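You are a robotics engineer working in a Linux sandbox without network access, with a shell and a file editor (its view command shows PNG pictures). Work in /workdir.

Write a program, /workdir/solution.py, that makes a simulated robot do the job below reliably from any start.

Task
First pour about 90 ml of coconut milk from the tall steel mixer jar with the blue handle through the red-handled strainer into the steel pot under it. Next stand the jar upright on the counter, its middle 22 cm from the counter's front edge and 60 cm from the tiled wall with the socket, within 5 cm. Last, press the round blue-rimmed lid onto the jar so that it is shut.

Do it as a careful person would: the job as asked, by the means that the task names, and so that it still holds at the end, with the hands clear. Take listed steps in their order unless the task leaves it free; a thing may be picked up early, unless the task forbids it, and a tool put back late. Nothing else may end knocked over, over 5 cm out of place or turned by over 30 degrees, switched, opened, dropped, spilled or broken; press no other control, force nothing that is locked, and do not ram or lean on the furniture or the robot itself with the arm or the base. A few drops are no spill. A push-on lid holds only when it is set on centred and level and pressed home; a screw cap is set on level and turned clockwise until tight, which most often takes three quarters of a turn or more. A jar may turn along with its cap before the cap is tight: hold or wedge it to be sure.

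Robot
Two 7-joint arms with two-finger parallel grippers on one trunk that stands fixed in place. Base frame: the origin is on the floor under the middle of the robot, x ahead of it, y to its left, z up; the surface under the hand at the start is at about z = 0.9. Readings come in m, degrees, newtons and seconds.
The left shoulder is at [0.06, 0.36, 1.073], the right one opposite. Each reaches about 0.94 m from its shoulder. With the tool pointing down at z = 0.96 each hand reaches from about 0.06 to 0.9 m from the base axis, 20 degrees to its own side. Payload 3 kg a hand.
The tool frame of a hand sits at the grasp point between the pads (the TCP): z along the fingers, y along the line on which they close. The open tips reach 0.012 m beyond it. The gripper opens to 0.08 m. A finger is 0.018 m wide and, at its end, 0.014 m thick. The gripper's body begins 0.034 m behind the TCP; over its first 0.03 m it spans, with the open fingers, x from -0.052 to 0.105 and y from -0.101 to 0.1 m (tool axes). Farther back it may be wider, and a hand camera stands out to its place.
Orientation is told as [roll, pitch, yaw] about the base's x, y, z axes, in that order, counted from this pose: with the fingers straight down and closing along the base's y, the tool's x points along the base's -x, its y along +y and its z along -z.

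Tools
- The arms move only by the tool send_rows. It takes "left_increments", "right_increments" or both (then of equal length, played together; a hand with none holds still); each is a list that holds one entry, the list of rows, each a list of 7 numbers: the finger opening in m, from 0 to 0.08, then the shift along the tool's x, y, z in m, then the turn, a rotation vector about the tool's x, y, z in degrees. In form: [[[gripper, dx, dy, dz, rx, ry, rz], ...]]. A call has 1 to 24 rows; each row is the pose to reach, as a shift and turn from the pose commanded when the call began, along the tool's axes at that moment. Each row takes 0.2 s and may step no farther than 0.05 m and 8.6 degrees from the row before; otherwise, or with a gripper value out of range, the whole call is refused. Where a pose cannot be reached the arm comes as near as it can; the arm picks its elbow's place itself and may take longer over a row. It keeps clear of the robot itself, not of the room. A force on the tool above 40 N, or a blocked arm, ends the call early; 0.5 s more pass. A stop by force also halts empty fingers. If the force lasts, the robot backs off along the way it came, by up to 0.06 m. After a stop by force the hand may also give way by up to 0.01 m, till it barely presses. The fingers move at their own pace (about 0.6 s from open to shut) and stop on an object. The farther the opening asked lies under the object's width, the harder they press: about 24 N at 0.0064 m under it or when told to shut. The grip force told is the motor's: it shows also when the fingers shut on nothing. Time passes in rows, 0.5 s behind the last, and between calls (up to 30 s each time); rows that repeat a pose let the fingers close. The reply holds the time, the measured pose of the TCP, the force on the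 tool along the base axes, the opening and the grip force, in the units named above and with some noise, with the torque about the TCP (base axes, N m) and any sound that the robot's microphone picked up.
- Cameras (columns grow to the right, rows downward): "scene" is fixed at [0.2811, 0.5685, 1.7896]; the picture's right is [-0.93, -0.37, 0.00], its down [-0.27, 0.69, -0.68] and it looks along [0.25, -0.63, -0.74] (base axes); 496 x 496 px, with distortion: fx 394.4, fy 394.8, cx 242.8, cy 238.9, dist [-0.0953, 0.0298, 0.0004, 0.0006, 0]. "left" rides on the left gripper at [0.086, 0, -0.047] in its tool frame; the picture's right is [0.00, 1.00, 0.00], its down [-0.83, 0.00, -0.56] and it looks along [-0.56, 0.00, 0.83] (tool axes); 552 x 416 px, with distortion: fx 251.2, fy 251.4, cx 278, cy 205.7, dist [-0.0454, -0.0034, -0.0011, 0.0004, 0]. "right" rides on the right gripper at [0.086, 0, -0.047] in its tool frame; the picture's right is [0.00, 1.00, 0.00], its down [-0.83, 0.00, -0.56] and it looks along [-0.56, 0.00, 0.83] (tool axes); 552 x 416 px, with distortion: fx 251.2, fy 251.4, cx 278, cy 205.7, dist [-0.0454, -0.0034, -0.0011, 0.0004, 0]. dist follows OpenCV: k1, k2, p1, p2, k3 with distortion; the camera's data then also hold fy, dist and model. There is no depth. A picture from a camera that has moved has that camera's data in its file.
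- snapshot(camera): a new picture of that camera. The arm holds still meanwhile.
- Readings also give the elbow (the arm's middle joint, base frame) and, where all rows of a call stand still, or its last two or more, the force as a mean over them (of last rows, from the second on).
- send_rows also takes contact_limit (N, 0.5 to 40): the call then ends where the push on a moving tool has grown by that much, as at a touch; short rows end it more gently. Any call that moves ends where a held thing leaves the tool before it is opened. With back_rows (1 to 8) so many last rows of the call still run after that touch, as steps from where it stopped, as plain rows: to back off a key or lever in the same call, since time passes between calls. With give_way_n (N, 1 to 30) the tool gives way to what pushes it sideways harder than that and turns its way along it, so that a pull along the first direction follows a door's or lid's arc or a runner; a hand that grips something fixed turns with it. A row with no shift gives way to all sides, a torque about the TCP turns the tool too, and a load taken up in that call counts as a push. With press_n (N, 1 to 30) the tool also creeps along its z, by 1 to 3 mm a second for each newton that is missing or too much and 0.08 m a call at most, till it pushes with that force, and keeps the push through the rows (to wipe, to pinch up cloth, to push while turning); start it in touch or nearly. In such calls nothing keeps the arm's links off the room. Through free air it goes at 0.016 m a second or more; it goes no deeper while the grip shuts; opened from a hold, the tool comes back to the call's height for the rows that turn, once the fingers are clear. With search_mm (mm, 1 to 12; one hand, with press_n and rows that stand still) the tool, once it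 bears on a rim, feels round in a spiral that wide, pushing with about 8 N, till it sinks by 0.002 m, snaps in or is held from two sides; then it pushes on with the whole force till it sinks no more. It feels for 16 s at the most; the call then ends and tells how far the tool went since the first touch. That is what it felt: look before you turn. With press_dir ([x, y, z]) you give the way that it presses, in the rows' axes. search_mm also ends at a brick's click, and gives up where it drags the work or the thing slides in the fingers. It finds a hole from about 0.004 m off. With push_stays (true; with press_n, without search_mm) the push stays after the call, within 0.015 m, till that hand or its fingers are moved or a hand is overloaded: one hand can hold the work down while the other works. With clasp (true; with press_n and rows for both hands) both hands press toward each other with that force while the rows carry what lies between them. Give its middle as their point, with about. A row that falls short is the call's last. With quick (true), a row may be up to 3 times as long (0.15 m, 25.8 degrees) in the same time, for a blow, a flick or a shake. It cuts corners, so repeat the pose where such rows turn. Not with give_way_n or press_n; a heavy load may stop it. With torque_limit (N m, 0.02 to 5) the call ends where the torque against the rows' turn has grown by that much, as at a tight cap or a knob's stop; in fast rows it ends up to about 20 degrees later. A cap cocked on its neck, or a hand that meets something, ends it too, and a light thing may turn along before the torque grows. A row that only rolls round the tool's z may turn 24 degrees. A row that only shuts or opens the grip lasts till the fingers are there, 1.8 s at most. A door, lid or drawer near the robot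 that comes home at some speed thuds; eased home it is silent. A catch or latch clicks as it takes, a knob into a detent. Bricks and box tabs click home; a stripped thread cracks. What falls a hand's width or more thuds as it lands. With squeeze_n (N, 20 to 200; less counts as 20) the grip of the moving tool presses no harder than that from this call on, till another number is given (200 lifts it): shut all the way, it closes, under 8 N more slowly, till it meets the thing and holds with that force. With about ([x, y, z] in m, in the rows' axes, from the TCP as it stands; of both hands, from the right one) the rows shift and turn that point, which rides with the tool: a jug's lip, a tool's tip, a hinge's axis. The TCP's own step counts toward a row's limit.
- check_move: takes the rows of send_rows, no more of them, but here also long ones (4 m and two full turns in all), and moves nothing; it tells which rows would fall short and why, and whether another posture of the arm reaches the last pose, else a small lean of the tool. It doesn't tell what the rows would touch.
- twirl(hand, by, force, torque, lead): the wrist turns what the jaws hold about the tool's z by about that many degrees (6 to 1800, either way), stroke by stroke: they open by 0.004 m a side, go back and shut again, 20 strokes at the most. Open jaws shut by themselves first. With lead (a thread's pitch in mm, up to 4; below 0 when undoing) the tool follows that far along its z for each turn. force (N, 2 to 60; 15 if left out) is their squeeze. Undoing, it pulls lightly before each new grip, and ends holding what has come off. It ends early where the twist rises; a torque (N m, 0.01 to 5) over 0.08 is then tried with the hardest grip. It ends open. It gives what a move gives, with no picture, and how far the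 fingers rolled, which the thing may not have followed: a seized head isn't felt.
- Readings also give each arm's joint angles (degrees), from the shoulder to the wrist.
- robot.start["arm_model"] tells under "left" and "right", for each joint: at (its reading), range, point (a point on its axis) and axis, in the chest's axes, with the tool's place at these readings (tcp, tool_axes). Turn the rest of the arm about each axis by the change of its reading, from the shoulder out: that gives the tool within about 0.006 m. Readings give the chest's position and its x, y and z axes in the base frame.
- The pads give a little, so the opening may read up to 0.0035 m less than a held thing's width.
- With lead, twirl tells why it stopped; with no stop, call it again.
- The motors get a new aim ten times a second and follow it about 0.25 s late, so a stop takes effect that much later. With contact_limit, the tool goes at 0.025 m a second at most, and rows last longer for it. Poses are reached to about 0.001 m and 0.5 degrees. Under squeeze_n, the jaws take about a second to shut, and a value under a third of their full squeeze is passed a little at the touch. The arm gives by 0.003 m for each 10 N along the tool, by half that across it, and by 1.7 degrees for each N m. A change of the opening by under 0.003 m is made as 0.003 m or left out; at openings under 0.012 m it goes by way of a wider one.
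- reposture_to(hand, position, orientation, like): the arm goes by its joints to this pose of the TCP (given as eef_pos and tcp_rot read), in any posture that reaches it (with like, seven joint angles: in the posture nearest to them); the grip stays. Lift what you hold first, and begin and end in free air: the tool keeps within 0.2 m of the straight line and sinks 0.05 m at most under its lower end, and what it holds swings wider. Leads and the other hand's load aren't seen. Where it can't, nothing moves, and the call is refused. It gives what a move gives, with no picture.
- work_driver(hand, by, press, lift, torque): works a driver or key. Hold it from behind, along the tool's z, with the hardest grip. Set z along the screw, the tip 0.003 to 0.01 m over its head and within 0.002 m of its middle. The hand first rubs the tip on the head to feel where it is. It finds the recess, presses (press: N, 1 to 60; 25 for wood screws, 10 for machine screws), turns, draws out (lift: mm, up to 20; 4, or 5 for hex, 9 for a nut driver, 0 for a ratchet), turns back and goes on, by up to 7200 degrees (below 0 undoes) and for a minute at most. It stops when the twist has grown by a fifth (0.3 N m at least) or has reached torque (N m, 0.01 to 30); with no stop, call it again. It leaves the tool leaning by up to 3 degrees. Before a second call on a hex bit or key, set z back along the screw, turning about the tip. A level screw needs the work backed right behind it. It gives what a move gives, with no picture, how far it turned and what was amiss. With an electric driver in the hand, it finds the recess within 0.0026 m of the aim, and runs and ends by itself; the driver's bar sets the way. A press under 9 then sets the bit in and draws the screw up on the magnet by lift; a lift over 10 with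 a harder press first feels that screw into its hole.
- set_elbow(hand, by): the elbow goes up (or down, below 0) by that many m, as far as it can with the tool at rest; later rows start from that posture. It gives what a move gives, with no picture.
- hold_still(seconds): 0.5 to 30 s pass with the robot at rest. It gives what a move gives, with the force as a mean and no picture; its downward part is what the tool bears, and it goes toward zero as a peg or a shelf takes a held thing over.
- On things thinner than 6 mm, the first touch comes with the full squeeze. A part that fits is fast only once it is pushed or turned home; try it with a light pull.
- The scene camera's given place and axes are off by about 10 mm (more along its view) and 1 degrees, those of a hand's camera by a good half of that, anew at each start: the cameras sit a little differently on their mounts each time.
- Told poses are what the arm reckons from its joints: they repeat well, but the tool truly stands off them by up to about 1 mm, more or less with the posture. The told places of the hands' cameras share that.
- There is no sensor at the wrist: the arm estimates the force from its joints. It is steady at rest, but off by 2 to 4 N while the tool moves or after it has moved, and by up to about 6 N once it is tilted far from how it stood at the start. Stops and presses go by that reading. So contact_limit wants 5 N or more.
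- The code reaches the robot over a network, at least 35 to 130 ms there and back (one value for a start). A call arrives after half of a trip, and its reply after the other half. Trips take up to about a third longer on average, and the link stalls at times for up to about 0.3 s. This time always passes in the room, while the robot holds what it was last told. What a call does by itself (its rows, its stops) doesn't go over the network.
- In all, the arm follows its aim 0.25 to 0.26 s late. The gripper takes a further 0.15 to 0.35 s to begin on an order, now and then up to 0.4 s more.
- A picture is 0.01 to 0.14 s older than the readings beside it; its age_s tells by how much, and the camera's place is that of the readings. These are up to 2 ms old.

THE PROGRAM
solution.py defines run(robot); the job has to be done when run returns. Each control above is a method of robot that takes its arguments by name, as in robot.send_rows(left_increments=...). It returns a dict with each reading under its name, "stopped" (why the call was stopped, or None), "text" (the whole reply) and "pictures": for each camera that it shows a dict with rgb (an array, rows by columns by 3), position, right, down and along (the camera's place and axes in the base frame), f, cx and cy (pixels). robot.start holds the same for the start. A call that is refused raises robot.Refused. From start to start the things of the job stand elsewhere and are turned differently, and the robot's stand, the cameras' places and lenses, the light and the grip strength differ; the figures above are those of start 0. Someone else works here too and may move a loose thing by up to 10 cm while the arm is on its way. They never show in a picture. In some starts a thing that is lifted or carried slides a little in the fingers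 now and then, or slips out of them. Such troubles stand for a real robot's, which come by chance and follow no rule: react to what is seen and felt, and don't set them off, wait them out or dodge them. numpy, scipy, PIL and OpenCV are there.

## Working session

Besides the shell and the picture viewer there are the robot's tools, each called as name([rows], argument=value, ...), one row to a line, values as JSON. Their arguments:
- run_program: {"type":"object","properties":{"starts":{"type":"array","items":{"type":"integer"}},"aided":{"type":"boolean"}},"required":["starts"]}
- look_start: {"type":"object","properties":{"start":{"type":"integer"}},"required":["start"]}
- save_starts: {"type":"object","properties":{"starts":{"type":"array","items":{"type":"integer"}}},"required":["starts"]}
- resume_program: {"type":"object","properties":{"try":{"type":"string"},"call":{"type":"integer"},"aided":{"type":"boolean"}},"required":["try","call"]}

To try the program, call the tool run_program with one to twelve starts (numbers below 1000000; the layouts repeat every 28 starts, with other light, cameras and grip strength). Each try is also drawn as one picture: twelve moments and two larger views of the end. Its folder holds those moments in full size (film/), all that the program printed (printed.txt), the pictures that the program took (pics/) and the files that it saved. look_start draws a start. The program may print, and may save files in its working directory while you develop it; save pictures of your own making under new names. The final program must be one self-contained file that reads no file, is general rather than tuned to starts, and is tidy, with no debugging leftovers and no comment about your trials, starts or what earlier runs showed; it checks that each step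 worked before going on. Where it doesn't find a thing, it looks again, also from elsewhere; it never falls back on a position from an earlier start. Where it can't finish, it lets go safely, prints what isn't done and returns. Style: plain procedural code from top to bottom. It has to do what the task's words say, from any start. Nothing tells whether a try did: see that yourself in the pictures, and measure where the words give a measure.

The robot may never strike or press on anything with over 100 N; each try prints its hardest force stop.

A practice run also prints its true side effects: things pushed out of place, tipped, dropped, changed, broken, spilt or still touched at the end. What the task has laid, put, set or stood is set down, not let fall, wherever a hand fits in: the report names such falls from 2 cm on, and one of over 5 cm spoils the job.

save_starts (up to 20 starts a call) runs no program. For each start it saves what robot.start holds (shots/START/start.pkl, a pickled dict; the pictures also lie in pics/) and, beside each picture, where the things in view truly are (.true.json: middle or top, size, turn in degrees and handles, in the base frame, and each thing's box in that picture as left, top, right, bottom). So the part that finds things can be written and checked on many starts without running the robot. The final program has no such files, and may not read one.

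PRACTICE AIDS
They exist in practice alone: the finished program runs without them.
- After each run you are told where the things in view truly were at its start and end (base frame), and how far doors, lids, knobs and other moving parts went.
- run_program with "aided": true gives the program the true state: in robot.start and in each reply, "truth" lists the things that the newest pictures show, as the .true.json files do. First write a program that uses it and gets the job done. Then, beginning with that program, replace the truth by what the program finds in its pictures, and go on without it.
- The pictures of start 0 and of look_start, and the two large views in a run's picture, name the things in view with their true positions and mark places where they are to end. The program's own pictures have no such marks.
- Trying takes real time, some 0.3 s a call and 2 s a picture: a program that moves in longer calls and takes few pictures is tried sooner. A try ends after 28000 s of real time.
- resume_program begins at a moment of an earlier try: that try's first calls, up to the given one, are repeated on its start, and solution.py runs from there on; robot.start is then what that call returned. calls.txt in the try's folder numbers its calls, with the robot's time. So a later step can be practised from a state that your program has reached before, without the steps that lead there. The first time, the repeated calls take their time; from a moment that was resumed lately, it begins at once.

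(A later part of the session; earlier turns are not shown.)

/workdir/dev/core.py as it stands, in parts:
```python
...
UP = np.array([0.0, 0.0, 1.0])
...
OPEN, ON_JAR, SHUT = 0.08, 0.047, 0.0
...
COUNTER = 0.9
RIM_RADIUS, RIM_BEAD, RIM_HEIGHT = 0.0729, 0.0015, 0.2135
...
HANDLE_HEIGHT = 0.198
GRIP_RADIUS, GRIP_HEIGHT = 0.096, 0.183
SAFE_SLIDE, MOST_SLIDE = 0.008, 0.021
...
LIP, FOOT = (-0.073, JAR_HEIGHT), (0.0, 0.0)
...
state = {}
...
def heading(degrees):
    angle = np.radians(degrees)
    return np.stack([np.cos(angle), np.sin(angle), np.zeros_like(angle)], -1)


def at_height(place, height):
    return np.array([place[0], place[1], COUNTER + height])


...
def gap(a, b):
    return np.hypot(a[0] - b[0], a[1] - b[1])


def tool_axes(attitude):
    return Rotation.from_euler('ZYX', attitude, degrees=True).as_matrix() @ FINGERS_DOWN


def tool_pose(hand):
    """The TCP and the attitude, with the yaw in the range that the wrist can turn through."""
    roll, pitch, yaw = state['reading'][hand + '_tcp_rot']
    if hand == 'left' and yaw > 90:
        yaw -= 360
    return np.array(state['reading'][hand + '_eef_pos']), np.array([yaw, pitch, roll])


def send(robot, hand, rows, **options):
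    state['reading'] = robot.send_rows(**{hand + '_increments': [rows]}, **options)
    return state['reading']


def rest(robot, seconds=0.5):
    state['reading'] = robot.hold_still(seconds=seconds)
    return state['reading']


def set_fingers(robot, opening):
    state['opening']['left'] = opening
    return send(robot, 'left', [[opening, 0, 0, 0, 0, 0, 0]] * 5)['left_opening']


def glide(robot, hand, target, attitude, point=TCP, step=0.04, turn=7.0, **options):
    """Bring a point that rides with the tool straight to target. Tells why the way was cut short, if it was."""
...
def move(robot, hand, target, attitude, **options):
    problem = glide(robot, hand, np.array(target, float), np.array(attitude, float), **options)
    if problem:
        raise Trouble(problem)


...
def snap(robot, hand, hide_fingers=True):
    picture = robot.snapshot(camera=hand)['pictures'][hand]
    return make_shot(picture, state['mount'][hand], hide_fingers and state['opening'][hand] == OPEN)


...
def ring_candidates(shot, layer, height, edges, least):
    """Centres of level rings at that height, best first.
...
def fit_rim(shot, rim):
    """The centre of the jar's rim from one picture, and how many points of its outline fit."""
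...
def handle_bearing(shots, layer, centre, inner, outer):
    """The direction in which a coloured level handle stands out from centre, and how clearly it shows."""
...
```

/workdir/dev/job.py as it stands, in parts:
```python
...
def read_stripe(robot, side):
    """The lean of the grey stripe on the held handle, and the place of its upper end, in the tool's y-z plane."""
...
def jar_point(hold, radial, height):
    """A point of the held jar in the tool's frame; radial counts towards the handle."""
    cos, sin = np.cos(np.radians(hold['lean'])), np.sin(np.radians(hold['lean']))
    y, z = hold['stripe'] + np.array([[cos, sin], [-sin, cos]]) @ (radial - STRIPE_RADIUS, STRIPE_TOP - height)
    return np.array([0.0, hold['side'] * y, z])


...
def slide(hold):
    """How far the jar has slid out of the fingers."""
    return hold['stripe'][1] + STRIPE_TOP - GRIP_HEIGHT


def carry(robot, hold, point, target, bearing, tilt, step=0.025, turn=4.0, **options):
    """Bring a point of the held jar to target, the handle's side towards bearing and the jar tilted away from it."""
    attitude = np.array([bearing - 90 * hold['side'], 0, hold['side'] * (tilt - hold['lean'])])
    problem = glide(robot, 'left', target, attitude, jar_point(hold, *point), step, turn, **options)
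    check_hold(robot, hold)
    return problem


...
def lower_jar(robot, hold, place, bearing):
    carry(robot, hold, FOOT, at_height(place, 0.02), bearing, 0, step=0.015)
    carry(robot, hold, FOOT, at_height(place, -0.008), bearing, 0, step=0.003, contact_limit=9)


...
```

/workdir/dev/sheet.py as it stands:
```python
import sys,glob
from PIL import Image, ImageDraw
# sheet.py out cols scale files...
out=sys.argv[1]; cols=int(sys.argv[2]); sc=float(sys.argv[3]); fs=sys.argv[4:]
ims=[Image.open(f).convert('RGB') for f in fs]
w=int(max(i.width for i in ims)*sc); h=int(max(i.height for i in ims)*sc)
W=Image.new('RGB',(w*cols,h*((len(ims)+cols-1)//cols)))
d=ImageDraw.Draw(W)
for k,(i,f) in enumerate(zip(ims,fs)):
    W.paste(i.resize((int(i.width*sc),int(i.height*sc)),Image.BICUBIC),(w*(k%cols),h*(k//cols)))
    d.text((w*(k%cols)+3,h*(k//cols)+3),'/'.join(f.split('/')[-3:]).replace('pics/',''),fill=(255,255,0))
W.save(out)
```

resume_program(try="029_start8012", call=260)

```text
start 8012: the program ran to its end; ended at 343 s after 0 calls; force stops 0; side effects: none; picture: runs/031_start8012/film.png
truly, at the start (base frame, m): mixer jar middle [0.423, -0.017, 1.008], turned -158.0 degrees; steel pot middle [0.813, 0.161, 0.95], turned -90.0 degrees; black granite counter top [0.7, 0.1, 0.9], turned -90.0 degrees; steel tumbler middle [0.644, -0.287, 0.953], turned -90.0 degrees; square bowl middle [0.641, 0.317, 0.932], turned -79.0 degrees; chilli paste bowl middle [0.535, 0.297, 0.918], turned -90.0 degrees; strainer middle [0.747, 0.106, 0.976], turned -139.0 degrees; square plate middle [0.596, 0.356, 0.908], turned -85.0 degrees; coconut pulp middle [0.811, 0.16, 0.967]; jar safety pin middle [0.892, -0.17, 1.079], slid to -0.0 (shut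 0.0, open 0.004); mixer speed dial middle [0.824, -0.156, 0.989], turned to -0.0 degrees (shut 0.0, open 105.0); mixer jar lid middle [0.36, 0.2, 0.925], turned -90.0 degrees; mixer coupler middle [0.928, -0.202, 1.084], turned to -0.0 degrees (shut 0.0, open 360.0); peeled garlic clove middle [0.51, -0.428, 0.908]; garlic bowl middle [0.52, -0.43, 0.912], turned -90.0 degrees; peeled garlic clove middle [0.53, -0.431, 0.908]
truly, at the end (base frame, m): mixer jar middle [0.452, -0.042, 1.008], turned -81.0 degrees; steel pot middle [0.813, 0.161, 0.95], turned -90.0 degrees; black granite counter top [0.7, 0.1, 0.9], turned -90.0 degrees; mixer plug middle [0.56, -0.673, 1.11], turned 180.0 degrees; peeled garlic clove middle [0.51, -0.428, 0.908]; garlic bowl middle [0.52, -0.43, 0.912], turned -90.0 degrees; peeled garlic clove middle [0.53, -0.431, 0.908]; steel tumbler middle [0.644, -0.287, 0.953], turned -90.0 degrees; top right counter unit drawer middle [0.453, -0.445, 0.779], slid to 0.0 (shut 0.0, open 0.475); mixer jar lid middle [0.36, 0.2, 0.925], turned -90.0 degrees; mixer speed dial middle [0.824, -0.156, 0.989], turned to -0.0 degrees (shut 0.0, open 105.0); strainer middle [0.747, 0.106, 0.976], turned -139.0 degrees; jar safety pin middle [0.892, -0.17, 1.079], slid to -0.0 (shut 0.0, open 0.004)
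truly, parts that move: jar safety pin slides from 0 (shut) to 4 (open) mm: -0 at the start, -0 to -0 on the way, -0 at the end; mixer speed dial turns from 0 (shut) to 105 (open) degrees: -0 at the start, -0 to -0 on the way, -0 at the end; mixer coupler turns from 0 (shut) to 360 (open) degrees: -0 at the start, -0 to -0 on the way, -0 at the end; top right counter unit drawer slides from 0 (shut) to 475 (open) mm: 0 at the start, 0 to 0 on the way, 0 at the end
['t: 343.2', 'left_eef_pos: [0.4638, -0.1031, 1.1603]', 'left_tcp_rot: [0.0, -0.2, -170.9]', 'left_contact_force: [-0.1, 0.6, -0.3]', 'left_wrist_torque: [-0.25, 0.05, 0.14]', 'left_opening: 0.0795', 'left_finger_force: 0.1', 'left_joint angles: [92.3, 13.8, -49.0, 92.8, 10.8, 78.3, -129.0]', 'left_elbow: [0.1168, 0.229, 1.3671]', "left joints allow a turn about the tool's z of: [80.0, -270.0]"]
```

```bash
cd /workdir; cat > dev/x4.py <<'EOF'


def run(robot):
    state.update(reading=robot.start, opening={'left': OPEN, 'right': OPEN})
    def show():
        r = state['reading']; print(r['t'], r['left_eef_pos'], r['left_joint angles'], r['left_elbow'], r['stopped'], [l for l in r['text'].split('\n') if not l.startswith(('right', 'chest', 'left', 't:'))])
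    rest(robot); show()
    p, a = tool_pose('left')
    for dz in (0.027, 0.05, 0.0):
        print(glide(robot, 'left', p - dz * UP, a, step=0.02)); show()
EOF
cat dev/core.py dev/x4.py > solution.py; sed -n '205,222p' runs/029_start8012/calls.txt | tr '\n' ';'
```

```text
205 271.8 s snapshot;206 275.7 s send_rows;207 276.9 s send_rows;208 277.9 s hold_still;209 278.0 s snapshot;210 279.2 s send_rows;211 280.3 s hold_still;212 280.3 s snapshot;213 283.3 s send_rows;214 284.4 s hold_still;215 284.4 s snapshot;216 285.8 s send_rows;217 286.8 s hold_still;218 286.9 s snapshot;219 288.8 s send_rows;220 289.9 s send_rows;221 293.2 s send_rows;222 294.3 s hold_still;
```

resume_program(try="029_start8012", call=260)

```text
start 8012: the program ran to its end; ended at 347 s after 4 calls; force stops 0; side effects: none; picture: runs/032_start8012/film.png
truly, at the start (base frame, m): mixer jar middle [0.423, -0.017, 1.008], turned -158.0 degrees; steel pot middle [0.813, 0.161, 0.95], turned -90.0 degrees; black granite counter top [0.7, 0.1, 0.9], turned -90.0 degrees; steel tumbler middle [0.644, -0.287, 0.953], turned -90.0 degrees; square bowl middle [0.641, 0.317, 0.932], turned -79.0 degrees; chilli paste bowl middle [0.535, 0.297, 0.918], turned -90.0 degrees; strainer middle [0.747, 0.106, 0.976], turned -139.0 degrees; square plate middle [0.596, 0.356, 0.908], turned -85.0 degrees; coconut pulp middle [0.811, 0.16, 0.967]; jar safety pin middle [0.892, -0.17, 1.079], slid to -0.0 (shut 0.0, open 0.004); mixer speed dial middle [0.824, -0.156, 0.989], turned to -0.0 degrees (shut 0.0, open 105.0); mixer jar lid middle [0.36, 0.2, 0.925], turned -90.0 degrees; mixer coupler middle [0.928, -0.202, 1.084], turned to -0.0 degrees (shut 0.0, open 360.0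); peeled garlic clove middle [0.51, -0.428, 0.908]; garlic bowl middle [0.52, -0.43, 0.912], turned -90.0 degrees; peeled garlic clove middle [0.53, -0.431, 0.908]
truly, at the end (base frame, m): mixer jar middle [0.452, -0.042, 1.008], turned -81.0 degrees; steel pot middle [0.813, 0.161, 0.95], turned -90.0 degrees; black granite counter top [0.7, 0.1, 0.9], turned -90.0 degrees; mixer plug middle [0.56, -0.673, 1.11], turned 180.0 degrees; peeled garlic clove middle [0.51, -0.428, 0.908]; garlic bowl middle [0.52, -0.43, 0.912], turned -90.0 degrees; peeled garlic clove middle [0.53, -0.431, 0.908]; steel tumbler middle [0.644, -0.287, 0.953], turned -90.0 degrees; top right counter unit drawer middle [0.453, -0.445, 0.779], slid to 0.0 (shut 0.0, open 0.475); mixer speed dial middle [0.824, -0.156, 0.989], turned to -0.0 degrees (shut 0.0, open 105.0); mixer jar lid middle [0.36, 0.2, 0.925], turned -90.0 degrees; strainer middle [0.747, 0.106, 0.976], turned -139.0 degrees; jar safety pin middle [0.892, -0.17, 1.079], slid to -0.0 (shut 0.0, open 0.004)
truly, parts that move: jar safety pin slides from 0 (shut) to 4 (open) mm: -0 at the start, -0 to -0 on the way, -0 at the end; mixer speed dial turns from 0 (shut) to 105 (open) degrees: -0 at the start, -0 to -0 on the way, -0 at the end; mixer coupler turns from 0 (shut) to 360 (open) degrees: -0 at the start, -0 to -0 on the way, -0 at the end; top right counter unit drawer slides from 0 (shut) to 475 (open) mm: 0 at the start, 0 to 0 on the way, 0 at the end
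344.3 [0.4639, -0.1031, 1.1601] [92.2, 13.9, -49.0, 92.8, 10.8, 78.3, -129.0] [0.1168, 0.229, 1.3671] None []
None
345.3 [0.464, -0.1027, 1.1328] [91.9, 14.1, -48.1, 96.5, 11.0, 74.5, -129.2] [0.1171, 0.228, 1.366] None []
None
346.2 [0.4629, -0.1033, 1.11] [91.5, 14.5, -47.2, 99.3, 11.3, 71.3, -129.4] [0.1171, 0.225, 1.3651] None []
None
347.4 [0.4639, -0.104, 1.1605] [90.1, 13.5, -46.5, 92.5, 10.1, 78.3, -128.5] [0.1199, 0.2311, 1.3668] None []
```

```bash
cd /workdir; cat > dev/x4.py <<'EOF'


def run(robot):
    state.update(reading=robot.start, opening={'left': OPEN, 'right': OPEN})
    def show():
        r = state['reading']; print(r['t'], r['left_eef_pos'], r['left_tcp_rot'], r['left_joint angles'], r['stopped'], [l for l in r['text'].split('\n') if not l.startswith(('right', 'chest', 'left', 't:'))])
    show()
    p, a = tool_pose('left')
    print(glide(robot, 'left', p - 0.05 * UP, a, step=0.02)); show()
EOF
cat dev/core.py dev/x4.py > solution.py; python dev/sheet.py /tmp/a.png 3 0.7 runs/029_start8012/pics/{291,296}_left.png $(ls runs/029_start8012/film/*.png | tail -1)
```

```text
(no output)
```

resume_program(try="029_start8012", call=258)

```text
start 8012: the program ran to its end; ended at 341 s after 1 calls; force stops 0; side effects: jar tipped; spilled 10 ml or g; something was spilt; picture: runs/033_start8012/film.png
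truly, at the start (base frame, m): mixer jar middle [0.423, -0.017, 1.008], turned -158.0 degrees; steel pot middle [0.813, 0.161, 0.95], turned -90.0 degrees; black granite counter top [0.7, 0.1, 0.9], turned -90.0 degrees; steel tumbler middle [0.644, -0.287, 0.953], turned -90.0 degrees; square bowl middle [0.641, 0.317, 0.932], turned -79.0 degrees; chilli paste bowl middle [0.535, 0.297, 0.918], turned -90.0 degrees; strainer middle [0.747, 0.106, 0.976], turned -139.0 degrees; square plate middle [0.596, 0.356, 0.908], turned -85.0 degrees; coconut pulp middle [0.811, 0.16, 0.967]; jar safety pin middle [0.892, -0.17, 1.079], slid to -0.0 (shut 0.0, open 0.004); mixer speed dial middle [0.824, -0.156, 0.989], turned to -0.0 degrees (shut 0.0, open 105.0); mixer jar lid middle [0.36, 0.2, 0.925], turned -90.0 degrees; mixer coupler middle [0.928, -0.202, 1.084], turned to -0.0 degrees (shut 0.0, open 360.0); peeled garlic clove middle [0.51, -0.428, 0.908]; garlic bowl middle [0.52, -0.43, 0.912], turned -90.0 degrees; peeled garlic clove middle [0.53, -0.431, 0.908]
truly, at the end (base frame, m): mixer jar middle [0.401, -0.135, 0.994], turned -110.0 degrees; steel pot middle [0.813, 0.161, 0.95], turned -90.0 degrees; black granite counter top [0.7, 0.1, 0.9], turned -90.0 degrees; mixer plug middle [0.56, -0.673, 1.11], turned 180.0 degrees; peeled garlic clove middle [0.51, -0.428, 0.908]; garlic bowl middle [0.52, -0.43, 0.912], turned -90.0 degrees; steel tumbler middle [0.644, -0.287, 0.953], turned -90.0 degrees; peeled garlic clove middle [0.53, -0.431, 0.908]; mixer jar lid middle [0.36, 0.2, 0.925], turned -90.0 degrees; top right counter unit drawer middle [0.453, -0.445, 0.779], slid to 0.0 (shut 0.0, open 0.475); mixer speed dial middle [0.824, -0.156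, 0.989], turned to -0.0 degrees (shut 0.0, open 105.0); strainer middle [0.747, 0.106, 0.976], turned -139.0 degrees; jar safety pin middle [0.892, -0.17, 1.079], slid to -0.0 (shut 0.0, open 0.004); mixer cord middle [0.797, -0.323, 0.918]
truly, parts that move: jar safety pin slides from 0 (shut) to 4 (open) mm: -0 at the start, -0 to -0 on the way, -0 at the end; mixer speed dial turns from 0 (shut) to 105 (open) degrees: -0 at the start, -0 to -0 on the way, -0 at the end; mixer coupler turns from 0 (shut) to 360 (open) degrees: -0 at the start, -0 to -0 on the way, -0 at the end; top right counter unit drawer slides from 0 (shut) to 475 (open) mm: 0 at the start, 0 to 0 on the way, 0 at the end
340.0 [0.463, -0.1006, 1.1688] [0.1, 0.2, -170.7] [163.6, -39.9, -90.3, 90.3, -40.1, 89.5, -97.1] None []
None
341.1 [0.4623, -0.1008, 1.1186] [0.1, 0.2, -170.7] [162.3, -41.9, -91.9, 96.7, -42.3, 83.7, -95.3] None []
```

```bash
cd /workdir; sed -n 40,50p runs/023_start112/calls.txt | tr '\n' ';'; cat > dev/x3.py <<'EOF'


GRIPS = [0.056] * 24
def run(robot):
    state.update(reading=robot.start, opening={'left': OPEN, 'right': OPEN}, mount={'left': np.zeros(6), 'right': np.zeros(6)})
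    rest(robot)
    grip, attitude = tool_pose('left')
    shot, back = snap(robot, 'left', False), tool_axes(attitude).T
    state['camera on tool'] = {'place': back @ (shot['place'] - grip), 'axes': back @ shot['axes']}
    bearing = attitude[0] + 90
    rim = at_height(grip - GRIP_RADIUS * heading(bearing), RIM_HEIGHT)
    def survey(rim):
        move(robot, 'left', grip + 0.1 * UP, attitude); rest(robot)
        shot = snap(robot, 'left')
        c = [c for c in ring_candidates(shot, 'light', RIM_HEIGHT, [(RIM_RADIUS + RIM_BEAD, 1)], 0.25) if gap(c, rim) < 0.08]
        if not c: return None
        r, n = fit_rim(shot, c[0])
        return (r, handle_bearing([shot], 'blue', at_height(r, HANDLE_HEIGHT), 0.09, 0.115)[0]) if n > 40 else None
    r0, b0 = survey(rim)
    now, b = rim, bearing
    out = []
    for opening in GRIPS:
        a = np.array([b - 90, 0, 0]); g = at_height(now, GRIP_HEIGHT) + GRIP_RADIUS * heading(b)
        move(robot, 'left', g + 0.05 * UP, a, step=0.02)
        if glide(robot, 'left', g, a, step=0.01, contact_limit=10): out.append('blocked'); break
        rest(robot); s = read_stripe(robot, 1)
        hold = {'side': 1, 'bearing': b, 'upright': s[0], 'lean': 0, 'stripe': s[1]}
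        set_fingers(robot, opening); line = '%.0f:' % (1000 * opening)
        try:
            carry(robot, hold, FOOT, at_height(now, 0.03), b, 0, step=0.005); line += '%.0f' % (1000 * hold['stripe'][1])
            if slide(hold) < SAFE_SLIDE:
                carry(robot, hold, FOOT, at_height(now, 0.12), b, 0); line += '/%.0f' % (1000 * hold['stripe'][1])
            lower_jar(robot, hold, rim, bearing); line += '/%.0f' % (1000 * hold['stripe'][1])
            was = rim
        except Slipped:
            line += ' OUT@%.0f' % (1000 * (tool_pose('left')[0][2] - g[2])); was = now
        set_fingers(robot, OPEN)
        p, a = tool_pose('left'); glide(robot, 'left', at_height(p, max(0.28, p[2] - COUNTER)), a)
        seen = survey(rim)
        if not seen: out.append(line + ' GONE'); break
        now, b = rim + (seen[0] - r0) * (1, 1, 0), bearing + (seen[1] - b0 + 180) % 360 - 180
        if 'OUT' in line: line += ' moved %.0f %.0f' % (1000 * (now - was) @ heading(bearing), 1000 * (now - was) @ heading(bearing + 90))
        out.append(line)
    print(', '.join(out), state['reading']['left_joint angles'])
EOF
cat dev/core.py dev/job.py dev/job2.py dev/x3.py > solution.py
```

```text
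40 56.4 s send_rows;41 57.5 s hold_still;42 57.6 s snapshot;43 58.9 s send_rows;44 61.6 s send_rows;45 62.8 s hold_still;46 62.9 s snapshot;47 65.0 s send_rows;48 66.8 s send_rows;49 67.0 s snapshot;50 68.7 s send_rows;
```

resume_program(try="023_start112", call=45)

```text
start 112: the program ran to its end; ended at 257 s after 157 calls; force stops 0; side effects: jar tipped; spilled 30 ml or g; something was spilt; picture: runs/034_start112/film.png
truly, at the start (base frame, m): mixer jar middle [0.411, -0.024, 1.008], turned -84.0 degrees; steel pot middle [0.813, 0.161, 0.95], turned -90.0 degrees; black granite counter top [0.7, 0.1, 0.9], turned -90.0 degrees; steel tumbler middle [0.644, -0.287, 0.953], turned -90.0 degrees; mixer speed dial middle [0.824, -0.156, 0.989], turned to -0.0 degrees (shut 0.0, open 105.0); mixer coupler middle [0.928, -0.202, 1.084], turned to -0.0 degrees (shut 0.0, open 360.0); chilli paste bowl middle [0.535, 0.297, 0.918], turned -90.0 degrees; mixer jar lid middle [0.36, 0.2, 0.925], turned -90.0 degrees
truly, at the end (base frame, m): mixer jar middle [0.422, -0.119, 0.994], turned -89.0 degrees; steel pot middle [0.813, 0.161, 0.95], turned -90.0 degrees; black granite counter top [0.7, 0.1, 0.9], turned -90.0 degrees; socket switch middle [0.482, -0.68, 1.109], turned to 8.0 degrees (shut -8.0, open 8.0); peeled garlic clove middle [0.51, -0.428, 0.908]; mixer plug middle [0.56, -0.673, 1.11], turned 180.0 degrees; garlic bowl middle [0.52, -0.43, 0.912], turned -90.0 degrees; peeled garlic clove middle [0.53, -0.431, 0.908]; steel tumbler middle [0.644, -0.287, 0.953], turned -90.0 degrees; mixer jar lid middle [0.36, 0.2, 0.925], turned -90.0 degrees
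truly, parts that move: mixer speed dial turns from 0 (shut) to 105 (open) degrees: -0 at the start, -0 to -0 on the way, -0 at the end; mixer coupler turns from 0 (shut) to 360 (open) degrees: -0 at the start, -0 to -0 on the way, -0 at the end; socket switch turns from -8 (shut) to 8 (open) degrees: 8 at the start, 8 to 8 on the way, 8 at the end
56:-3/-3/-3, 56:4/11/16, 56:-3/-3/-3, 56:-2/-2/-2, 56:-2/-2/-2, 56:-2/-2/-2, 56:-2 OUT@105 moved 28 3, 56:-6/-6/-6, 56:-2 OUT@123 GONE [14.7, 3.5, 38.2, 98.6, -2.2, 78.6, -120.7]
```

```bash
cd /workdir; python - <<'EOF'
p='dev/x3.py'; s=open(p).read()
s=s.replace("GRIPS = [0.056] * 24","GRIPS = [0.047] * 30\nTILT = -10")
s=s.replace("at_height(now, 0.03), b, 0, step","at_height(now, 0.03), b, TILT, step").replace("at_height(now, 0.12), b, 0)","at_height(now, 0.12), b, TILT)")
s=s.replace("line = '%.0f:' % (1000 * opening)","line = ''")
open(p,'w').write(s)
EOF
cat dev/core.py dev/job.py dev/job2.py dev/x3.py > solution.py
```

```text
(no output)
```

resume_program(try="023_start112", call=45)

```text
start 112: the program ran to its end; ended at 495 s after 319 calls; force stops 0; side effects: jar tipped; spilled 12 ml or g; something was spilt; picture: runs/035_start112/film.png
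truly, at the start (base frame, m): mixer jar middle [0.411, -0.024, 1.008], turned -84.0 degrees; steel pot middle [0.813, 0.161, 0.95], turned -90.0 degrees; black granite counter top [0.7, 0.1, 0.9], turned -90.0 degrees; steel tumbler middle [0.644, -0.287, 0.953], turned -90.0 degrees; mixer speed dial middle [0.824, -0.156, 0.989], turned to -0.0 degrees (shut 0.0, open 105.0); mixer coupler middle [0.928, -0.202, 1.084], turned to -0.0 degrees (shut 0.0, open 360.0); chilli paste bowl middle [0.535, 0.297, 0.918], turned -90.0 degrees; mixer jar lid middle [0.36, 0.2, 0.925], turned -90.0 degrees
truly, at the end (base frame, m): mixer jar middle [0.431, -0.149, 0.994], turned -81.0 degrees; steel pot middle [0.813, 0.161, 0.95], turned -90.0 degrees; black granite counter top [0.7, 0.1, 0.9], turned -90.0 degrees; socket switch middle [0.482, -0.68, 1.109], turned to 8.0 degrees (shut -8.0, open 8.0); peeled garlic clove middle [0.51, -0.428, 0.908]; mixer plug middle [0.56, -0.673, 1.11], turned 180.0 degrees; garlic bowl middle [0.52, -0.43, 0.912], turned -90.0 degrees; peeled garlic clove middle [0.53, -0.431, 0.908]; steel tumbler middle [0.644, -0.287, 0.953], turned -90.0 degrees; mixer jar lid middle [0.36, 0.2, 0.925], turned -90.0 degrees
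truly, parts that move: mixer speed dial turns from 0 (shut) to 105 (open) degrees: -0 at the start, -0 to -0 on the way, -0 at the end; mixer coupler turns from 0 (shut) to 360 (open) degrees: -0 at the start, -0 to -0 on the way, -0 at the end; socket switch turns from -8 (shut) to 8 (open) degrees: 8 at the start, 8 to 8 on the way, 8 at the end
-2/-2/-2, -4/-4/-3, -3/-3/-3, -2/-2/-2, -4/-4/-3, -3/-3/-3, -3/-3/-3, -3/-3/-3, -3/-3/4, -3/-3/-3, -3/-3/-3, -3/-3/-3, -3/-3/-3, 1/1/1, -3 OUT@77 moved 37 4, -7/-7/-3, -3/-3/-3, -4 OUT@101 GONE [22.3, 3.5, 30.4, 98.1, -1.9, 79.1, -120.8]
```

```bash
cd /workdir; sed -i 's/^TILT = .*/TILT = 10/; s/\* 30$/* 40/' dev/x3.py; cat dev/core.py dev/job.py dev/job2.py dev/x3.py > solution.py
```

```text
(no output)
```

resume_program(try="023_start112", call=45)

```text
start 112: the program ran to its end; ended at 290 s after 173 calls; force stops 0; side effects: jar tipped; picture: runs/036_start112/film.png
truly, at the start (base frame, m): mixer jar middle [0.411, -0.024, 1.008], turned -84.0 degrees; steel pot middle [0.813, 0.161, 0.95], turned -90.0 degrees; black granite counter top [0.7, 0.1, 0.9], turned -90.0 degrees; steel tumbler middle [0.644, -0.287, 0.953], turned -90.0 degrees; mixer speed dial middle [0.824, -0.156, 0.989], turned to -0.0 degrees (shut 0.0, open 105.0); mixer coupler middle [0.928, -0.202, 1.084], turned to -0.0 degrees (shut 0.0, open 360.0); chilli paste bowl middle [0.535, 0.297, 0.918], turned -90.0 degrees; mixer jar lid middle [0.36, 0.2, 0.925], turned -90.0 degrees
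truly, at the end (base frame, m): mixer jar middle [0.428, -0.13, 0.994], turned -81.0 degrees; steel pot middle [0.813, 0.161, 0.95], turned -90.0 degrees; black granite counter top [0.7, 0.1, 0.9], turned -90.0 degrees; socket switch middle [0.482, -0.68, 1.109], turned to 8.0 degrees (shut -8.0, open 8.0); peeled garlic clove middle [0.51, -0.428, 0.908]; mixer plug middle [0.56, -0.673, 1.11], turned 180.0 degrees; garlic bowl middle [0.52, -0.43, 0.912], turned -90.0 degrees; peeled garlic clove middle [0.53, -0.431, 0.908]; steel tumbler middle [0.644, -0.287, 0.953], turned -90.0 degrees; mixer jar lid middle [0.36, 0.2, 0.925], turned -90.0 degrees
truly, parts that move: mixer speed dial turns from 0 (shut) to 105 (open) degrees: -0 at the start, -0 to -0 on the way, -0 at the end; mixer coupler turns from 0 (shut) to 360 (open) degrees: -0 at the start, -0 to -0 on the way, -0 at the end; socket switch turns from -8 (shut) to 8 (open) degrees: 8 at the start, 8 to 8 on the way, 8 at the end
4 OUT@104 moved 18 4, -5/-5/0, -4/-4/-4, -4/-4/-4, -3/-3/-3, 9/17, -3/-3/-3, -3/-3/3, -3/-3/-2, -3 OUT@134 GONE [14.9, 3.3, 37.9, 98.8, -2.2, 78.2, -120.6]
```

```bash
cd /workdir; cat > dev/x3.py <<'EOF'


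CYCLES, TILT, OPENING = 60, 20, 0.047
def run(robot):
    state.update(reading=robot.start, opening={'left': OPEN, 'right': OPEN}, mount={'left': np.zeros(6), 'right': np.zeros(6)})
    rest(robot)
    grip, attitude = tool_pose('left')
    shot, back = snap(robot, 'left', False), tool_axes(attitude).T
    state['camera on tool'] = {'place': back @ (shot['place'] - grip), 'axes': back @ shot['axes']}
    bearing = attitude[0] + 90
    rim = at_height(grip - GRIP_RADIUS * heading(bearing), RIM_HEIGHT)
    def survey(rim):
        move(robot, 'left', grip + 0.1 * UP, attitude); rest(robot)
        shot = snap(robot, 'left')
        c = [c for c in ring_candidates(shot, 'light', RIM_HEIGHT, [(RIM_RADIUS + RIM_BEAD, 1)], 0.25) if gap(c, rim) < 0.08]
        if not c: return None
        r, n = fit_rim(shot, c[0])
        return (r, handle_bearing([shot], 'blue', at_height(r, HANDLE_HEIGHT), 0.09, 0.115)[0]) if n > 40 else None
    r0, b0 = survey(rim)
    now, b = rim, bearing
    out, fresh = [], True
    for k in range(CYCLES):
        a = np.array([b - 90, 0, 0]); g = at_height(now, GRIP_HEIGHT) + GRIP_RADIUS * heading(b)
        if fresh:
            move(robot, 'left', g + 0.05 * UP, a, step=0.03)
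            if glide(robot, 'left', g, a, step=0.01, contact_limit=10): out.append('blocked'); break
            rest(robot); s = read_stripe(robot, 1)
        else:
            glide(robot, 'left', g, a)
        hold = {'side': 1, 'bearing': b, 'upright': s[0], 'lean': 0, 'stripe': s[1]}
        state['opening']['left'] = OPENING; send(robot, 'left', [[OPENING, 0, 0, 0, 0, 0, 0]] * 2); line = ''
        try:
            carry(robot, hold, FOOT, at_height(now, 0.03), b, TILT, step=0.005, turn=8); line += '%.0f' % (1000 * hold['stripe'][1])
            if slide(hold) < SAFE_SLIDE:
                carry(robot, hold, FOOT, at_height(now, 0.12), b, TILT); line += '/%.0f' % (1000 * hold['stripe'][1])
            att = np.array([bearing - 90, 0, -hold['lean']])
            glide(robot, 'left', at_height(rim, 0.012), att, jar_point(hold, *FOOT), 0.03, 7)
            glide(robot, 'left', at_height(rim, -0.003), att, jar_point(hold, *FOOT), 0.005, 7)
            was = rim
        except Slipped:
            line += ' OUT@%.0f' % (1000 * (tool_pose('left')[0] + tool_axes(tool_pose('left')[1]) @ jar_point(hold, *FOOT))[2] - 900); was = now
        state['opening']['left'] = OPEN; send(robot, 'left', [[OPEN, 0, 0, 0, 0, 0, 0]] * 2)
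        fresh = 'OUT' in line or k % 4 == 3 or slide(hold) > 0.005
        now, b = rim, bearing
        if fresh:
            p, a = tool_pose('left'); glide(robot, 'left', at_height(p, max(0.28, p[2] - COUNTER)), a)
            seen = survey(rim)
            if not seen: out.append(line + ' GONE'); break
            now, b = rim + (seen[0] - r0) * (1, 1, 0), bearing + (seen[1] - b0 + 180) % 360 - 180
        if 'OUT' in line: line += ' moved %.0f %.0f' % (1000 * (now - was) @ heading(bearing), 1000 * (now - was) @ heading(bearing + 90))
        out.append(line)
    print(', '.join(out))
EOF
cat dev/core.py dev/job.py dev/job2.py dev/x3.py > solution.py
```

```text
(no output)
```

resume_program(try="023_start112", call=45)

```text
start 112: the program ran to its end; ended at 107 s after 34 calls; force stops 0; side effects: jar tipped; picture: runs/037_start112/film.png
truly, at the start (base frame, m): mixer jar middle [0.411, -0.024, 1.008], turned -84.0 degrees; steel pot middle [0.813, 0.161, 0.95], turned -90.0 degrees; black granite counter top [0.7, 0.1, 0.9], turned -90.0 degrees; steel tumbler middle [0.644, -0.287, 0.953], turned -90.0 degrees; mixer speed dial middle [0.824, -0.156, 0.989], turned to -0.0 degrees (shut 0.0, open 105.0); mixer coupler middle [0.928, -0.202, 1.084], turned to -0.0 degrees (shut 0.0, open 360.0); chilli paste bowl middle [0.535, 0.297, 0.918], turned -90.0 degrees; mixer jar lid middle [0.36, 0.2, 0.925], turned -90.0 degrees
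truly, at the end (base frame, m): mixer jar middle [0.424, -0.119, 0.994], turned -83.0 degrees; steel pot middle [0.813, 0.161, 0.95], turned -90.0 degrees; black granite counter top [0.7, 0.1, 0.9], turned -90.0 degrees; socket switch middle [0.482, -0.68, 1.109], turned to 8.0 degrees (shut -8.0, open 8.0); peeled garlic clove middle [0.51, -0.428, 0.908]; mixer plug middle [0.56, -0.673, 1.11], turned 180.0 degrees; garlic bowl middle [0.52, -0.43, 0.912], turned -90.0 degrees; peeled garlic clove middle [0.53, -0.431, 0.908]; steel tumbler middle [0.644, -0.287, 0.953], turned -90.0 degrees; mixer jar lid middle [0.36, 0.2, 0.925], turned -90.0 degrees
truly, parts that move: mixer speed dial turns from 0 (shut) to 105 (open) degrees: -0 at the start, -0 to -0 on the way, -0 at the end; mixer coupler turns from 0 (shut) to 360 (open) degrees: -0 at the start, -0 to -0 on the way, -0 at the end; socket switch turns from -8 (shut) to 8 (open) degrees: 8 at the start, 8 to 8 on the way, 8 at the end
-3/4, -3 OUT@111 GONE
```

```bash
cd /workdir; for r in runs/00[1-9]_* runs/01[0-1]_*; do echo "== $r $(wc -l < $r/calls.txt)"; head -c 700 $r/printed.txt | cut -c1-170 | head -5; done 2>/dev/null | head -90
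```

```text
== runs/003_start0 21
['stopped', 'text', 't', 'left_eef_pos', 'left_tcp_rot', 'left_contact_force', 'left_wrist_torque', 'left_opening', 'left_finger_force', 'left_joint angles', 'left_elbow'
top45 t 4.1 ('eef_pos', [0.4521, 0.0027, 1.263]) ('tcp_rot', [-0.3, 34.2, -0.3]) ('contact_force', [0.4, -4.6, -1.2]) ('wrist_torque', [0.39, -0.07, -0.31]) ('opening', 0
t: 4.1
left_eef_pos: [0.4496, 0.45, 1.3502]
left
== runs/004_start0 26
cab1 t 6.1 ('eef_pos', [0.6175, 0.0601, 1.4897]) ('tcp_rot', [-0.2, -52.1, -91.3]) ('contact_force', [-1.7, -2.0, 1.7]) ('wrist_torque', [0.3, -0.02, 0.28]) ('opening', 0
cab2 t 8.1 ('eef_pos', [0.4273, 0.165, 1.3973]) ('tcp_rot', [-0.5, -59.2, -84.4]) ('contact_force', [-0.4, -4.3, 0.9]) ('wrist_torque', [0.34, 0.18, 0.22]) ('opening', 0.
cab3 t 10.2 ('eef_pos', [0.6055, -0.0305, 1.3551]) ('tcp_rot', [2.6, -62.5, -101.7]) ('contact_force', [-1.6, -3.5, 1.4]) ('wrist_torque', [0.2, 0.13, 0.4]) ('opening', 0
== runs/005_start0 50
down at t 7.1 ('eef_pos', [0.4195, -0.1087, 1.0791]) ('tcp_rot', [-0.1, 0.0, 95.6]) ('contact_force', [0.8, -4.0, -0.2]) ('wrist_torque', [0.36, 0.02, 0.19]) ('opening', 
down shut t 9.5 ('eef_pos', [0.4196, -0.1088, 1.0793]) ('tcp_rot', [-0.1, 0.0, 95.6]) ('contact_force', [0.9, -4.4, -0.4]) ('wrist_torque', [0.34, 0.04, 0.18]) ('opening'
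down lifted t 13.2 ('eef_pos', [0.4197, -0.1079, 1.0989]) ('tcp_rot', [0.1, 0.3, 96.0]) ('contact_force', [0.6, -1.7, -7.6]) ('wrist_torque', [-0.14, 0.06, -0.13]) ('op
== runs/006_start0 43
at tilt 0 yaw -84.0 tooltilt 0.1 c [-0.0002  0.0675  0.0775] h [ 0.0007 -0.0188  0.0464] [0.9, 1.115] [-1.2, -0.8, 0.6] [0.11, 0.2, 0.11] 0.08 [22.8, 4.8, 29.7, 111.1, -2
shut tilt 0 yaw -84.0 tooltilt 0.1 c [-0.      0.0671  0.0777] h [ 0.0005 -0.0193  0.0467] [0.9, 1.115] [-1.1, 0.0, 0.7] [0.02, 0.34, -0.01] 0.0574 [22.7, 4.7, 29.7, 111.
lifted tilt 4 yaw -84.0 tooltilt 0.2 c [-0.0001  0.0624  0.0853] h [-0.     -0.0221  0.0464] [0.916, 1.146] [1.7, -0.8, -7.8] [-0.24, 0.21, 0.17] 0.0571 [22.7, 3.9, 29.6,
held tilt 4 yaw -84.0 tooltilt 0.2 c [-0.0002  0.0624  0.0853] h [ 0.     -0.0221  0.0464] [0.916, 1.146] [1.6, -0.8, -7.8] [-0
== runs/007_start0 11
stopped stopped in row 2 (left hand): the force on the tool changed by as much as was asked (hand on the other arm); the commanded pose now lies on the row's line, as far
at tilt 0 yaw -84.0 tooltilt 5.8 c [ 0.0022 -0.0786  0.1744] h [-0.0041  0.01    0.1511] [0.9, 1.115] [0.5, -1.3, -0.5] [0.1, 0.24, 0.07] 0.08 [30.3, 1.1, 18.7, 100.6, 5.
stopped stopped in row 4 (right hand): the force on the tool passed its limit at 40 N (the readings are from after the stop) (hand on the other arm); the commanded pose i
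lifted tilt 0 yaw -84.0 tooltilt 2.3 c [ 0.0031 -0.0596  0.1288] h [-0.0004  0.0259  0.0955] [0.9, 1.115] [0.1, -0.1, -1.4] [-0
== runs/008_start0 22
 t 6.4 ('eef_pos', [0.3305, -0.4497, 1.1507]) ('tcp_rot', [0.0, 0.1, -0.2]) ('contact_force', [0.7, -0.2, -1.2]) ('wrist_torque', [-0.2, 0.11, -0.03]) ('opening', 0.08) (
at tilt 0 yaw -84.0 tooltilt 0.2 c [ 0.0001 -0.067   0.0783] h [-0.001   0.0193  0.047 ] [0.9, 1.115] [-1.4, -1.8, 1.1] [0.1, 0.13, 0.21] 0.08 [31.9, 4.5, 20.2, 111.0, -1
lifted tilt 4 yaw -85.0 tooltilt 0.4 c [-0.0002 -0.0613  0.0858] h [-0.0009  0.0229  0.0472] [1.015, 1.245] [0.3, -0.6, -9.2] [-0.33, 0.17, 0.05] 0.0571 [31.7, 3.1, 20.7,
turned tilt 25 yaw -11.0 tooltilt 20.6 c [ 0.0005 -0.0612  0
== runs/009_start0 89
EXTRA {'taken': ''}
 t 6.1 ('eef_pos', [0.3293, -0.4503, 1.1514]) ('tcp_rot', [0.2, -0.1, -0.1]) ('contact_force', [0.8, 1.1, -1.8]) ('wrist_torque', [-0.15, 0.22, -0.05]) ('opening', 0.08) 
EXTRA {'taken': ''}
at tilt 0 yaw -84.0 tooltilt 0.4 c [ 0.0008 -0.0671  0.0776] h [-0.0006  0.0193  0.0466] [0.9, 1.115] [-0.9, -1.8, 1.2] [0.16, 0.25, 0.16] 0.08 [31.9, 4.5, 20.1, 111.0, -
EXTRA {'left_mean force': [-0.58, -1.73, 1.54], 'right_mean force': [1.08, -1.55, -1.23]}
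== runs/010_start1 
TRUE [ 0.44567853 -0.02534346  0.9       ] [-0.95105652  0.30901699  0.        ]
Traceback (most recent call last):
== runs/010_start19 21
TRUE [ 0.402 -0.1    0.9  ] [1. 0. 0.]
FORCE [18.7, 15.7, 18.5]
EXTRA {'left hand out of reach, approached as far as the arm can': 'row 7 (row 7: the arm is stretched; short by 0.029 m and 2.0 degrees)'}
== runs/010_start20 21
TRUE [0.42861731 0.0225     0.9       ] [0.8660254 0.5       0.       ]
FORCE [23.0, 23.2, 23.2]
EXTRA {'left hand out of reach, approached as far as the arm can': 'row 6 (row 6: the arm is stretched; short by 0.021 m and 2.0 degrees)'}
== runs/010_start3 21
TRUE [ 0.50308    -0.01198811  0.9       ] [-0.96592583  0.25881905  0.        ]
FORCE [22.1, 21.6, 24.2]
EXTRA {'left hand out of reach, approached as far as the arm can': 'row 4 (row 4: the arm is stretched; short by 0.013 m and 4.0 degrees)'}
EXTRA {'left hand out of reach, approached as far as the arm can': 'row 2 (row 2: the arm is stretched; short by 0.025 m and 2.0 degrees)'}
== runs/010_start6 21
TRUE [0.411 0.036 0.9  ] [ 6.123234e-17 -1.000000e+00  0.000000e+00]
FORCE [18.3, 18.1, 15.6]
EXTRA {'left hand out of reach, approached as far as the arm can': 'row 7 (row 7: the arm is stretched; short by 0.013 m and 1.0 degrees)'}
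== runs/010_start8 21
TRUE [0.38717977 0.06789404 0.9       ] [ 0.95630476 -0.2923717   0.        ]
FORCE [28.5, 28.0, 28.6]
EXTRA {'left hand out of reach, approached as far as the arm can': 'row 8 (row 8: the arm is stretched; short by 0.035 m and 3.0 degrees)'}
== runs/011_start6 82
at tilt 0 tool 0.4 c [  0. -66.  77.] h [-0. 21. 45.] 0.9 0.0 [0.28, 0.34, 0.03] 0.08 0.0
lifted tilt 5 tool 0.1 c [  1. -61.  84.] h [ 0. 23. 44.] 1.014 -9.0 [-0.32, 0.16, 0.12] 0.0572 22.7
turned tilt 35 tool 30.7 c [  0. -62.  84.] h [-0. 23. 45.] 1.02 -6.1 [0.2, 0.06, 0.05] 0.0572 22.9
over tilt 63 tool 59.0 c [  2. -61.  83.] h [ 1. 23. 45.] 1.039 -7.4 [0.11, 0.55, 0.09] 0.0572 22.9
68 tilt 68 tool 64.3 c [  1. -63.  83.] h [ 1. 22. 45.] 0.986 -6.3 [0.21, 0.69, 0.16] 0.0572 22.3
```

```bash
cd /workdir; cut -c1-330 runs/005_start0/printed.txt | grep -v "^t:\|^left\|^right" | head -24; sed -n '/^def run/,$p' runs/005_start0/solution.py | head -50; ls runs/005_start0/pics/*.png | tr '\n' ' '
```

```text
down at t 7.1 ('eef_pos', [0.4195, -0.1087, 1.0791]) ('tcp_rot', [-0.1, 0.0, 95.6]) ('contact_force', [0.8, -4.0, -0.2]) ('wrist_torque', [0.36, 0.02, 0.19]) ('opening', 0.08) ('finger_force', 0.2) ('joint angles', [64.4, -21.7, -27.3, 137.7, -11.1, 62.1, -51.6])
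down shut t 9.5 ('eef_pos', [0.4196, -0.1088, 1.0793]) ('tcp_rot', [-0.1, 0.0, 95.6]) ('contact_force', [0.9, -4.4, -0.4]) ('wrist_torque', [0.34, 0.04, 0.18]) ('opening', 0.034) ('finger_force', 23.7) ('joint angles', [64.4, -21.7, -27.3, 137.7, -11.1, 62.1, -51.6])
down lifted t 13.2 ('eef_pos', [0.4197, -0.1079, 1.0989]) ('tcp_rot', [0.1, 0.3, 96.0]) ('contact_force', [0.6, -1.7, -7.6]) ('wrist_torque', [-0.14, 0.06, -0.13]) ('opening', 0.034) ('finger_force', 23.9) ('joint angles', [66.0, -22.7, -28.1, 135.2, -11.7, 65.7, -51.4])
{'name': 'mixer jar', 'centre': [0.411, -0.033, 1.017], 'size': [0.194, 0.14, 0.215], 'yaw': -84.0, 'tilt': 7, 'foot_top_z': [0.897, 1.136], 'handles': [[0.42, -0.115, 1.059]]}
{'name': 'mixer jar', 'centre': [0.411, -0.033, 1.017], 'size': [0.194, 0.14, 0.215], 'yaw': -84.0, 'tilt': 7, 'foot_top_z': [0.897, 1.136], 'handles': [[0.42, -0.115, 1.059]]}
{'name': 'mixer jar', 'centre': [0.411, -0.025, 1.008], 'size': [0.194, 0.14, 0.215], 'yaw': -84.0, 'tilt': 0, 'foot_top_z': [0.9, 1.115], 'handles': [[0.42, -0.112, 1.039]]}
dip45 at t 32.8 ('eef_pos', [0.4205, -0.1125, 1.0595]) ('tcp_rot', [-0.3, 49.9, -84.2]) ('contact_force', [-0.7, -1.3, 0.3]) ('wrist_torque', [-0.02, -0.1, -0.1]) ('opening', 0.08) ('finger_force', 0.0) ('joint angles', [-4.5, -22.7, 22.1, 149.0, 68.1, 64.7, 61.6])
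dip45 shut t 34.8 ('eef_pos', [0.4204, -0.1121, 1.0596]) ('tcp_rot', [0.2, 50.0, -83.9]) ('contact_force', [-0.2, -1.8, -0.2]) ('wrist_torque', [0.04, -0.07, -0.06]) ('opening', 0.034) ('finger_force', 23.9) ('joint angles', [-4.4, -22.8, 22.1, 149.2, 68.5, 64.4, 61.2])
dip45 lifted t 38.5 ('eef_pos', [0.4202, -0.1107, 1.0791]) ('tcp_rot', [0.0, 49.5, -84.0]) ('contact_force', [-1.1, -0.6, -4.9]) ('wrist_torque', [-0.18, -0.16, -0.26]) ('opening', 0.034) ('finger_force', 24.0) ('joint angles', [-4.3, -24.9, 21.6, 148.1, 66.9, 66.3, 64.2])
{'name': 'mixer jar', 'centre': [0.411, -0.03, 1.016], 'size': [0.194, 0.14, 0.215], 'yaw': -84.0, 'tilt': 7, 'foot_top_z': [0.897, 1.135], 'handles': [[0.42, -0.112, 1.059]]}
{'name': 'mixer jar', 'centre': [0.411, -0.03, 1.016], 'size': [0.194, 0.14, 0.215], 'yaw': -84.0, 'tilt': 7, 'foot_top_z': [0.897, 1.135], 'handles': [[0.42, -0.112, 1.059]]}
{'name': 'mixer jar', 'centre': [0.411, -0.026, 1.008], 'size': [0.194, 0.14, 0.215], 'yaw': -84.0, 'tilt': 0, 'foot_top_z': [0.9, 1.115], 'handles': [[0.42, -0.112, 1.039]]}
flat at t 56.0 ('eef_pos', [0.4196, -0.1107, 1.0501]) ('tcp_rot', [-1.4, 80.1, -85.5]) ('contact_force', [-1.8, -1.4, 0.8]) ('wrist_torque', [-0.16, -0.2, -0.29]) ('opening', 0.08) ('finger_force', 0.1) ('joint angles', [14.6, -10.8, -5.2, 151.8, 85.8, 79.3, 39.9])
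flat shut t 58.4 ('eef_pos', [0.4194, -0.1106, 1.0498]) ('tcp_rot', [-1.3, 80.1, -85.4]) ('contact_force', [-2.1, -2.0, 1.0]) ('wrist_torque', [-0.16, -0.19, -0.28]) ('opening', 0.034) ('finger_force', 23.9) ('joint angles', [14.6, -10.8, -5.2, 151.8, 85.8, 79.3, 39.9])
flat lifted t 62.2 ('eef_pos', [0.4195, -0.11, 1.0691]) ('tcp_rot', [-0.1, 79.6, -84.0]) ('contact_force', [-3.0, 0.9, -5.4]) ('wrist_torque', [-0.1, 0.07, -0.28]) ('opening', 0.034) ('finger_force', 23.6) ('joint angles', [14.5, -13.6, -5.0, 151.5, 84.8, 79.1, 42.9])
{'name': 'mixer jar', 'centre': [0.411, -0.031, 1.016], 'size': [0.194, 0.14, 0.215], 'yaw': -84.0, 'tilt': 7, 'foot_top_z': [0.897, 1.135], 'handles': [[0.42, -0.113, 1.059]]}
{'name': 'mixer jar', 'centre': [0.411, -0.031, 1.016], 'size': [0.194, 0.14, 0.215], 'yaw': -84.0, 'tilt': 7, 'foot_top_z': [0.897, 1.135], 'handles': [[0.42, -0.113, 1.059]]}
{'name': 'mixer jar', 'centre': [0.411, -0.027, 1.008], 'size': [0.194, 0.14, 0.215], 'yaw': -84.0, 'tilt': 0, 'foot_top_z': [0.9, 1.115], 'handles': [[0.42, -0.113, 1.039]]}
def run(robot):
    init(robot)
    J, d = jar_true()
    view('left', [0.3, 0.25, 1.35], J + [0, -0.05, 0.15], [0, 1, 0], 'obs')
    def test(tag, r, z, dip, sign):
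        J, d = jar_true()
        a = np.radians(dip)
        tz = -d * np.cos(a) - UP * np.sin(a); tx = sign * (-d * np.sin(a) + UP * np.cos(a))
        R = tool_R(tz, tx); g = J + d * r + UP * z
        try: repost('right', g - 0.07 * tz + 0.03 * UP, R)
        except robot.Refused as e:
            print(tag, e); return
        move('right', g - 0.04 * tz, R); move('right', g, R, step=0.01); show('right', tag + ' at')
        grip('right', 0.0); show('right', tag + ' shut')
        snap('right', tag)
        move('right', g + 0.02 * UP, R, step=0.003); hold(1); show('right', tag + ' lifted')
        snap('right', tag); snap('left', tag); print(true('mixer jar'))
        hold(5); snap('left', tag); print(true('mixer jar'))
        move('right', g, R, step=0.003); grip('right', 0.08)
        move('right', g - 0.07 * tz, R, step=0.02); snap('left', tag); print(true('mixer jar'))
        move('right', g - 0.07 * tz + 0.1 * UP, R, step=0.02)
    test('down', 0.112, 0.18, 90, -1)
    test('dip45', 0.114, 0.16, 40, 1)
    test('flat', 0.112, 0.15, 10, 1)
    save()
runs/005_start0/pics/000_left.png runs/005_start0/pics/000_right.png runs/005_start0/pics/000_scene.png runs/005_start0/pics/002_left.png runs/005_start0/pics/008_right.png runs/005_start0/pics/012_right.png runs/005_start0/pics/013_left.png runs/005_start0/pics/016_left.png runs/005_start0/pics/021_left.png runs/005_start0/pics/028_right.png runs/005_start0/pics/032_right.png runs/005_start0/pics/033_left.png runs/005_start0/pics/036_left.png runs/005_start0/pics/041_left.png runs/005_start0/pics/048_right.png runs/005_start0/pics/052_right.png runs/005_start0/pics/053_left.png runs/005_start0/pics/056_left.png runs/005_start0/pics/061_left.png 
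```

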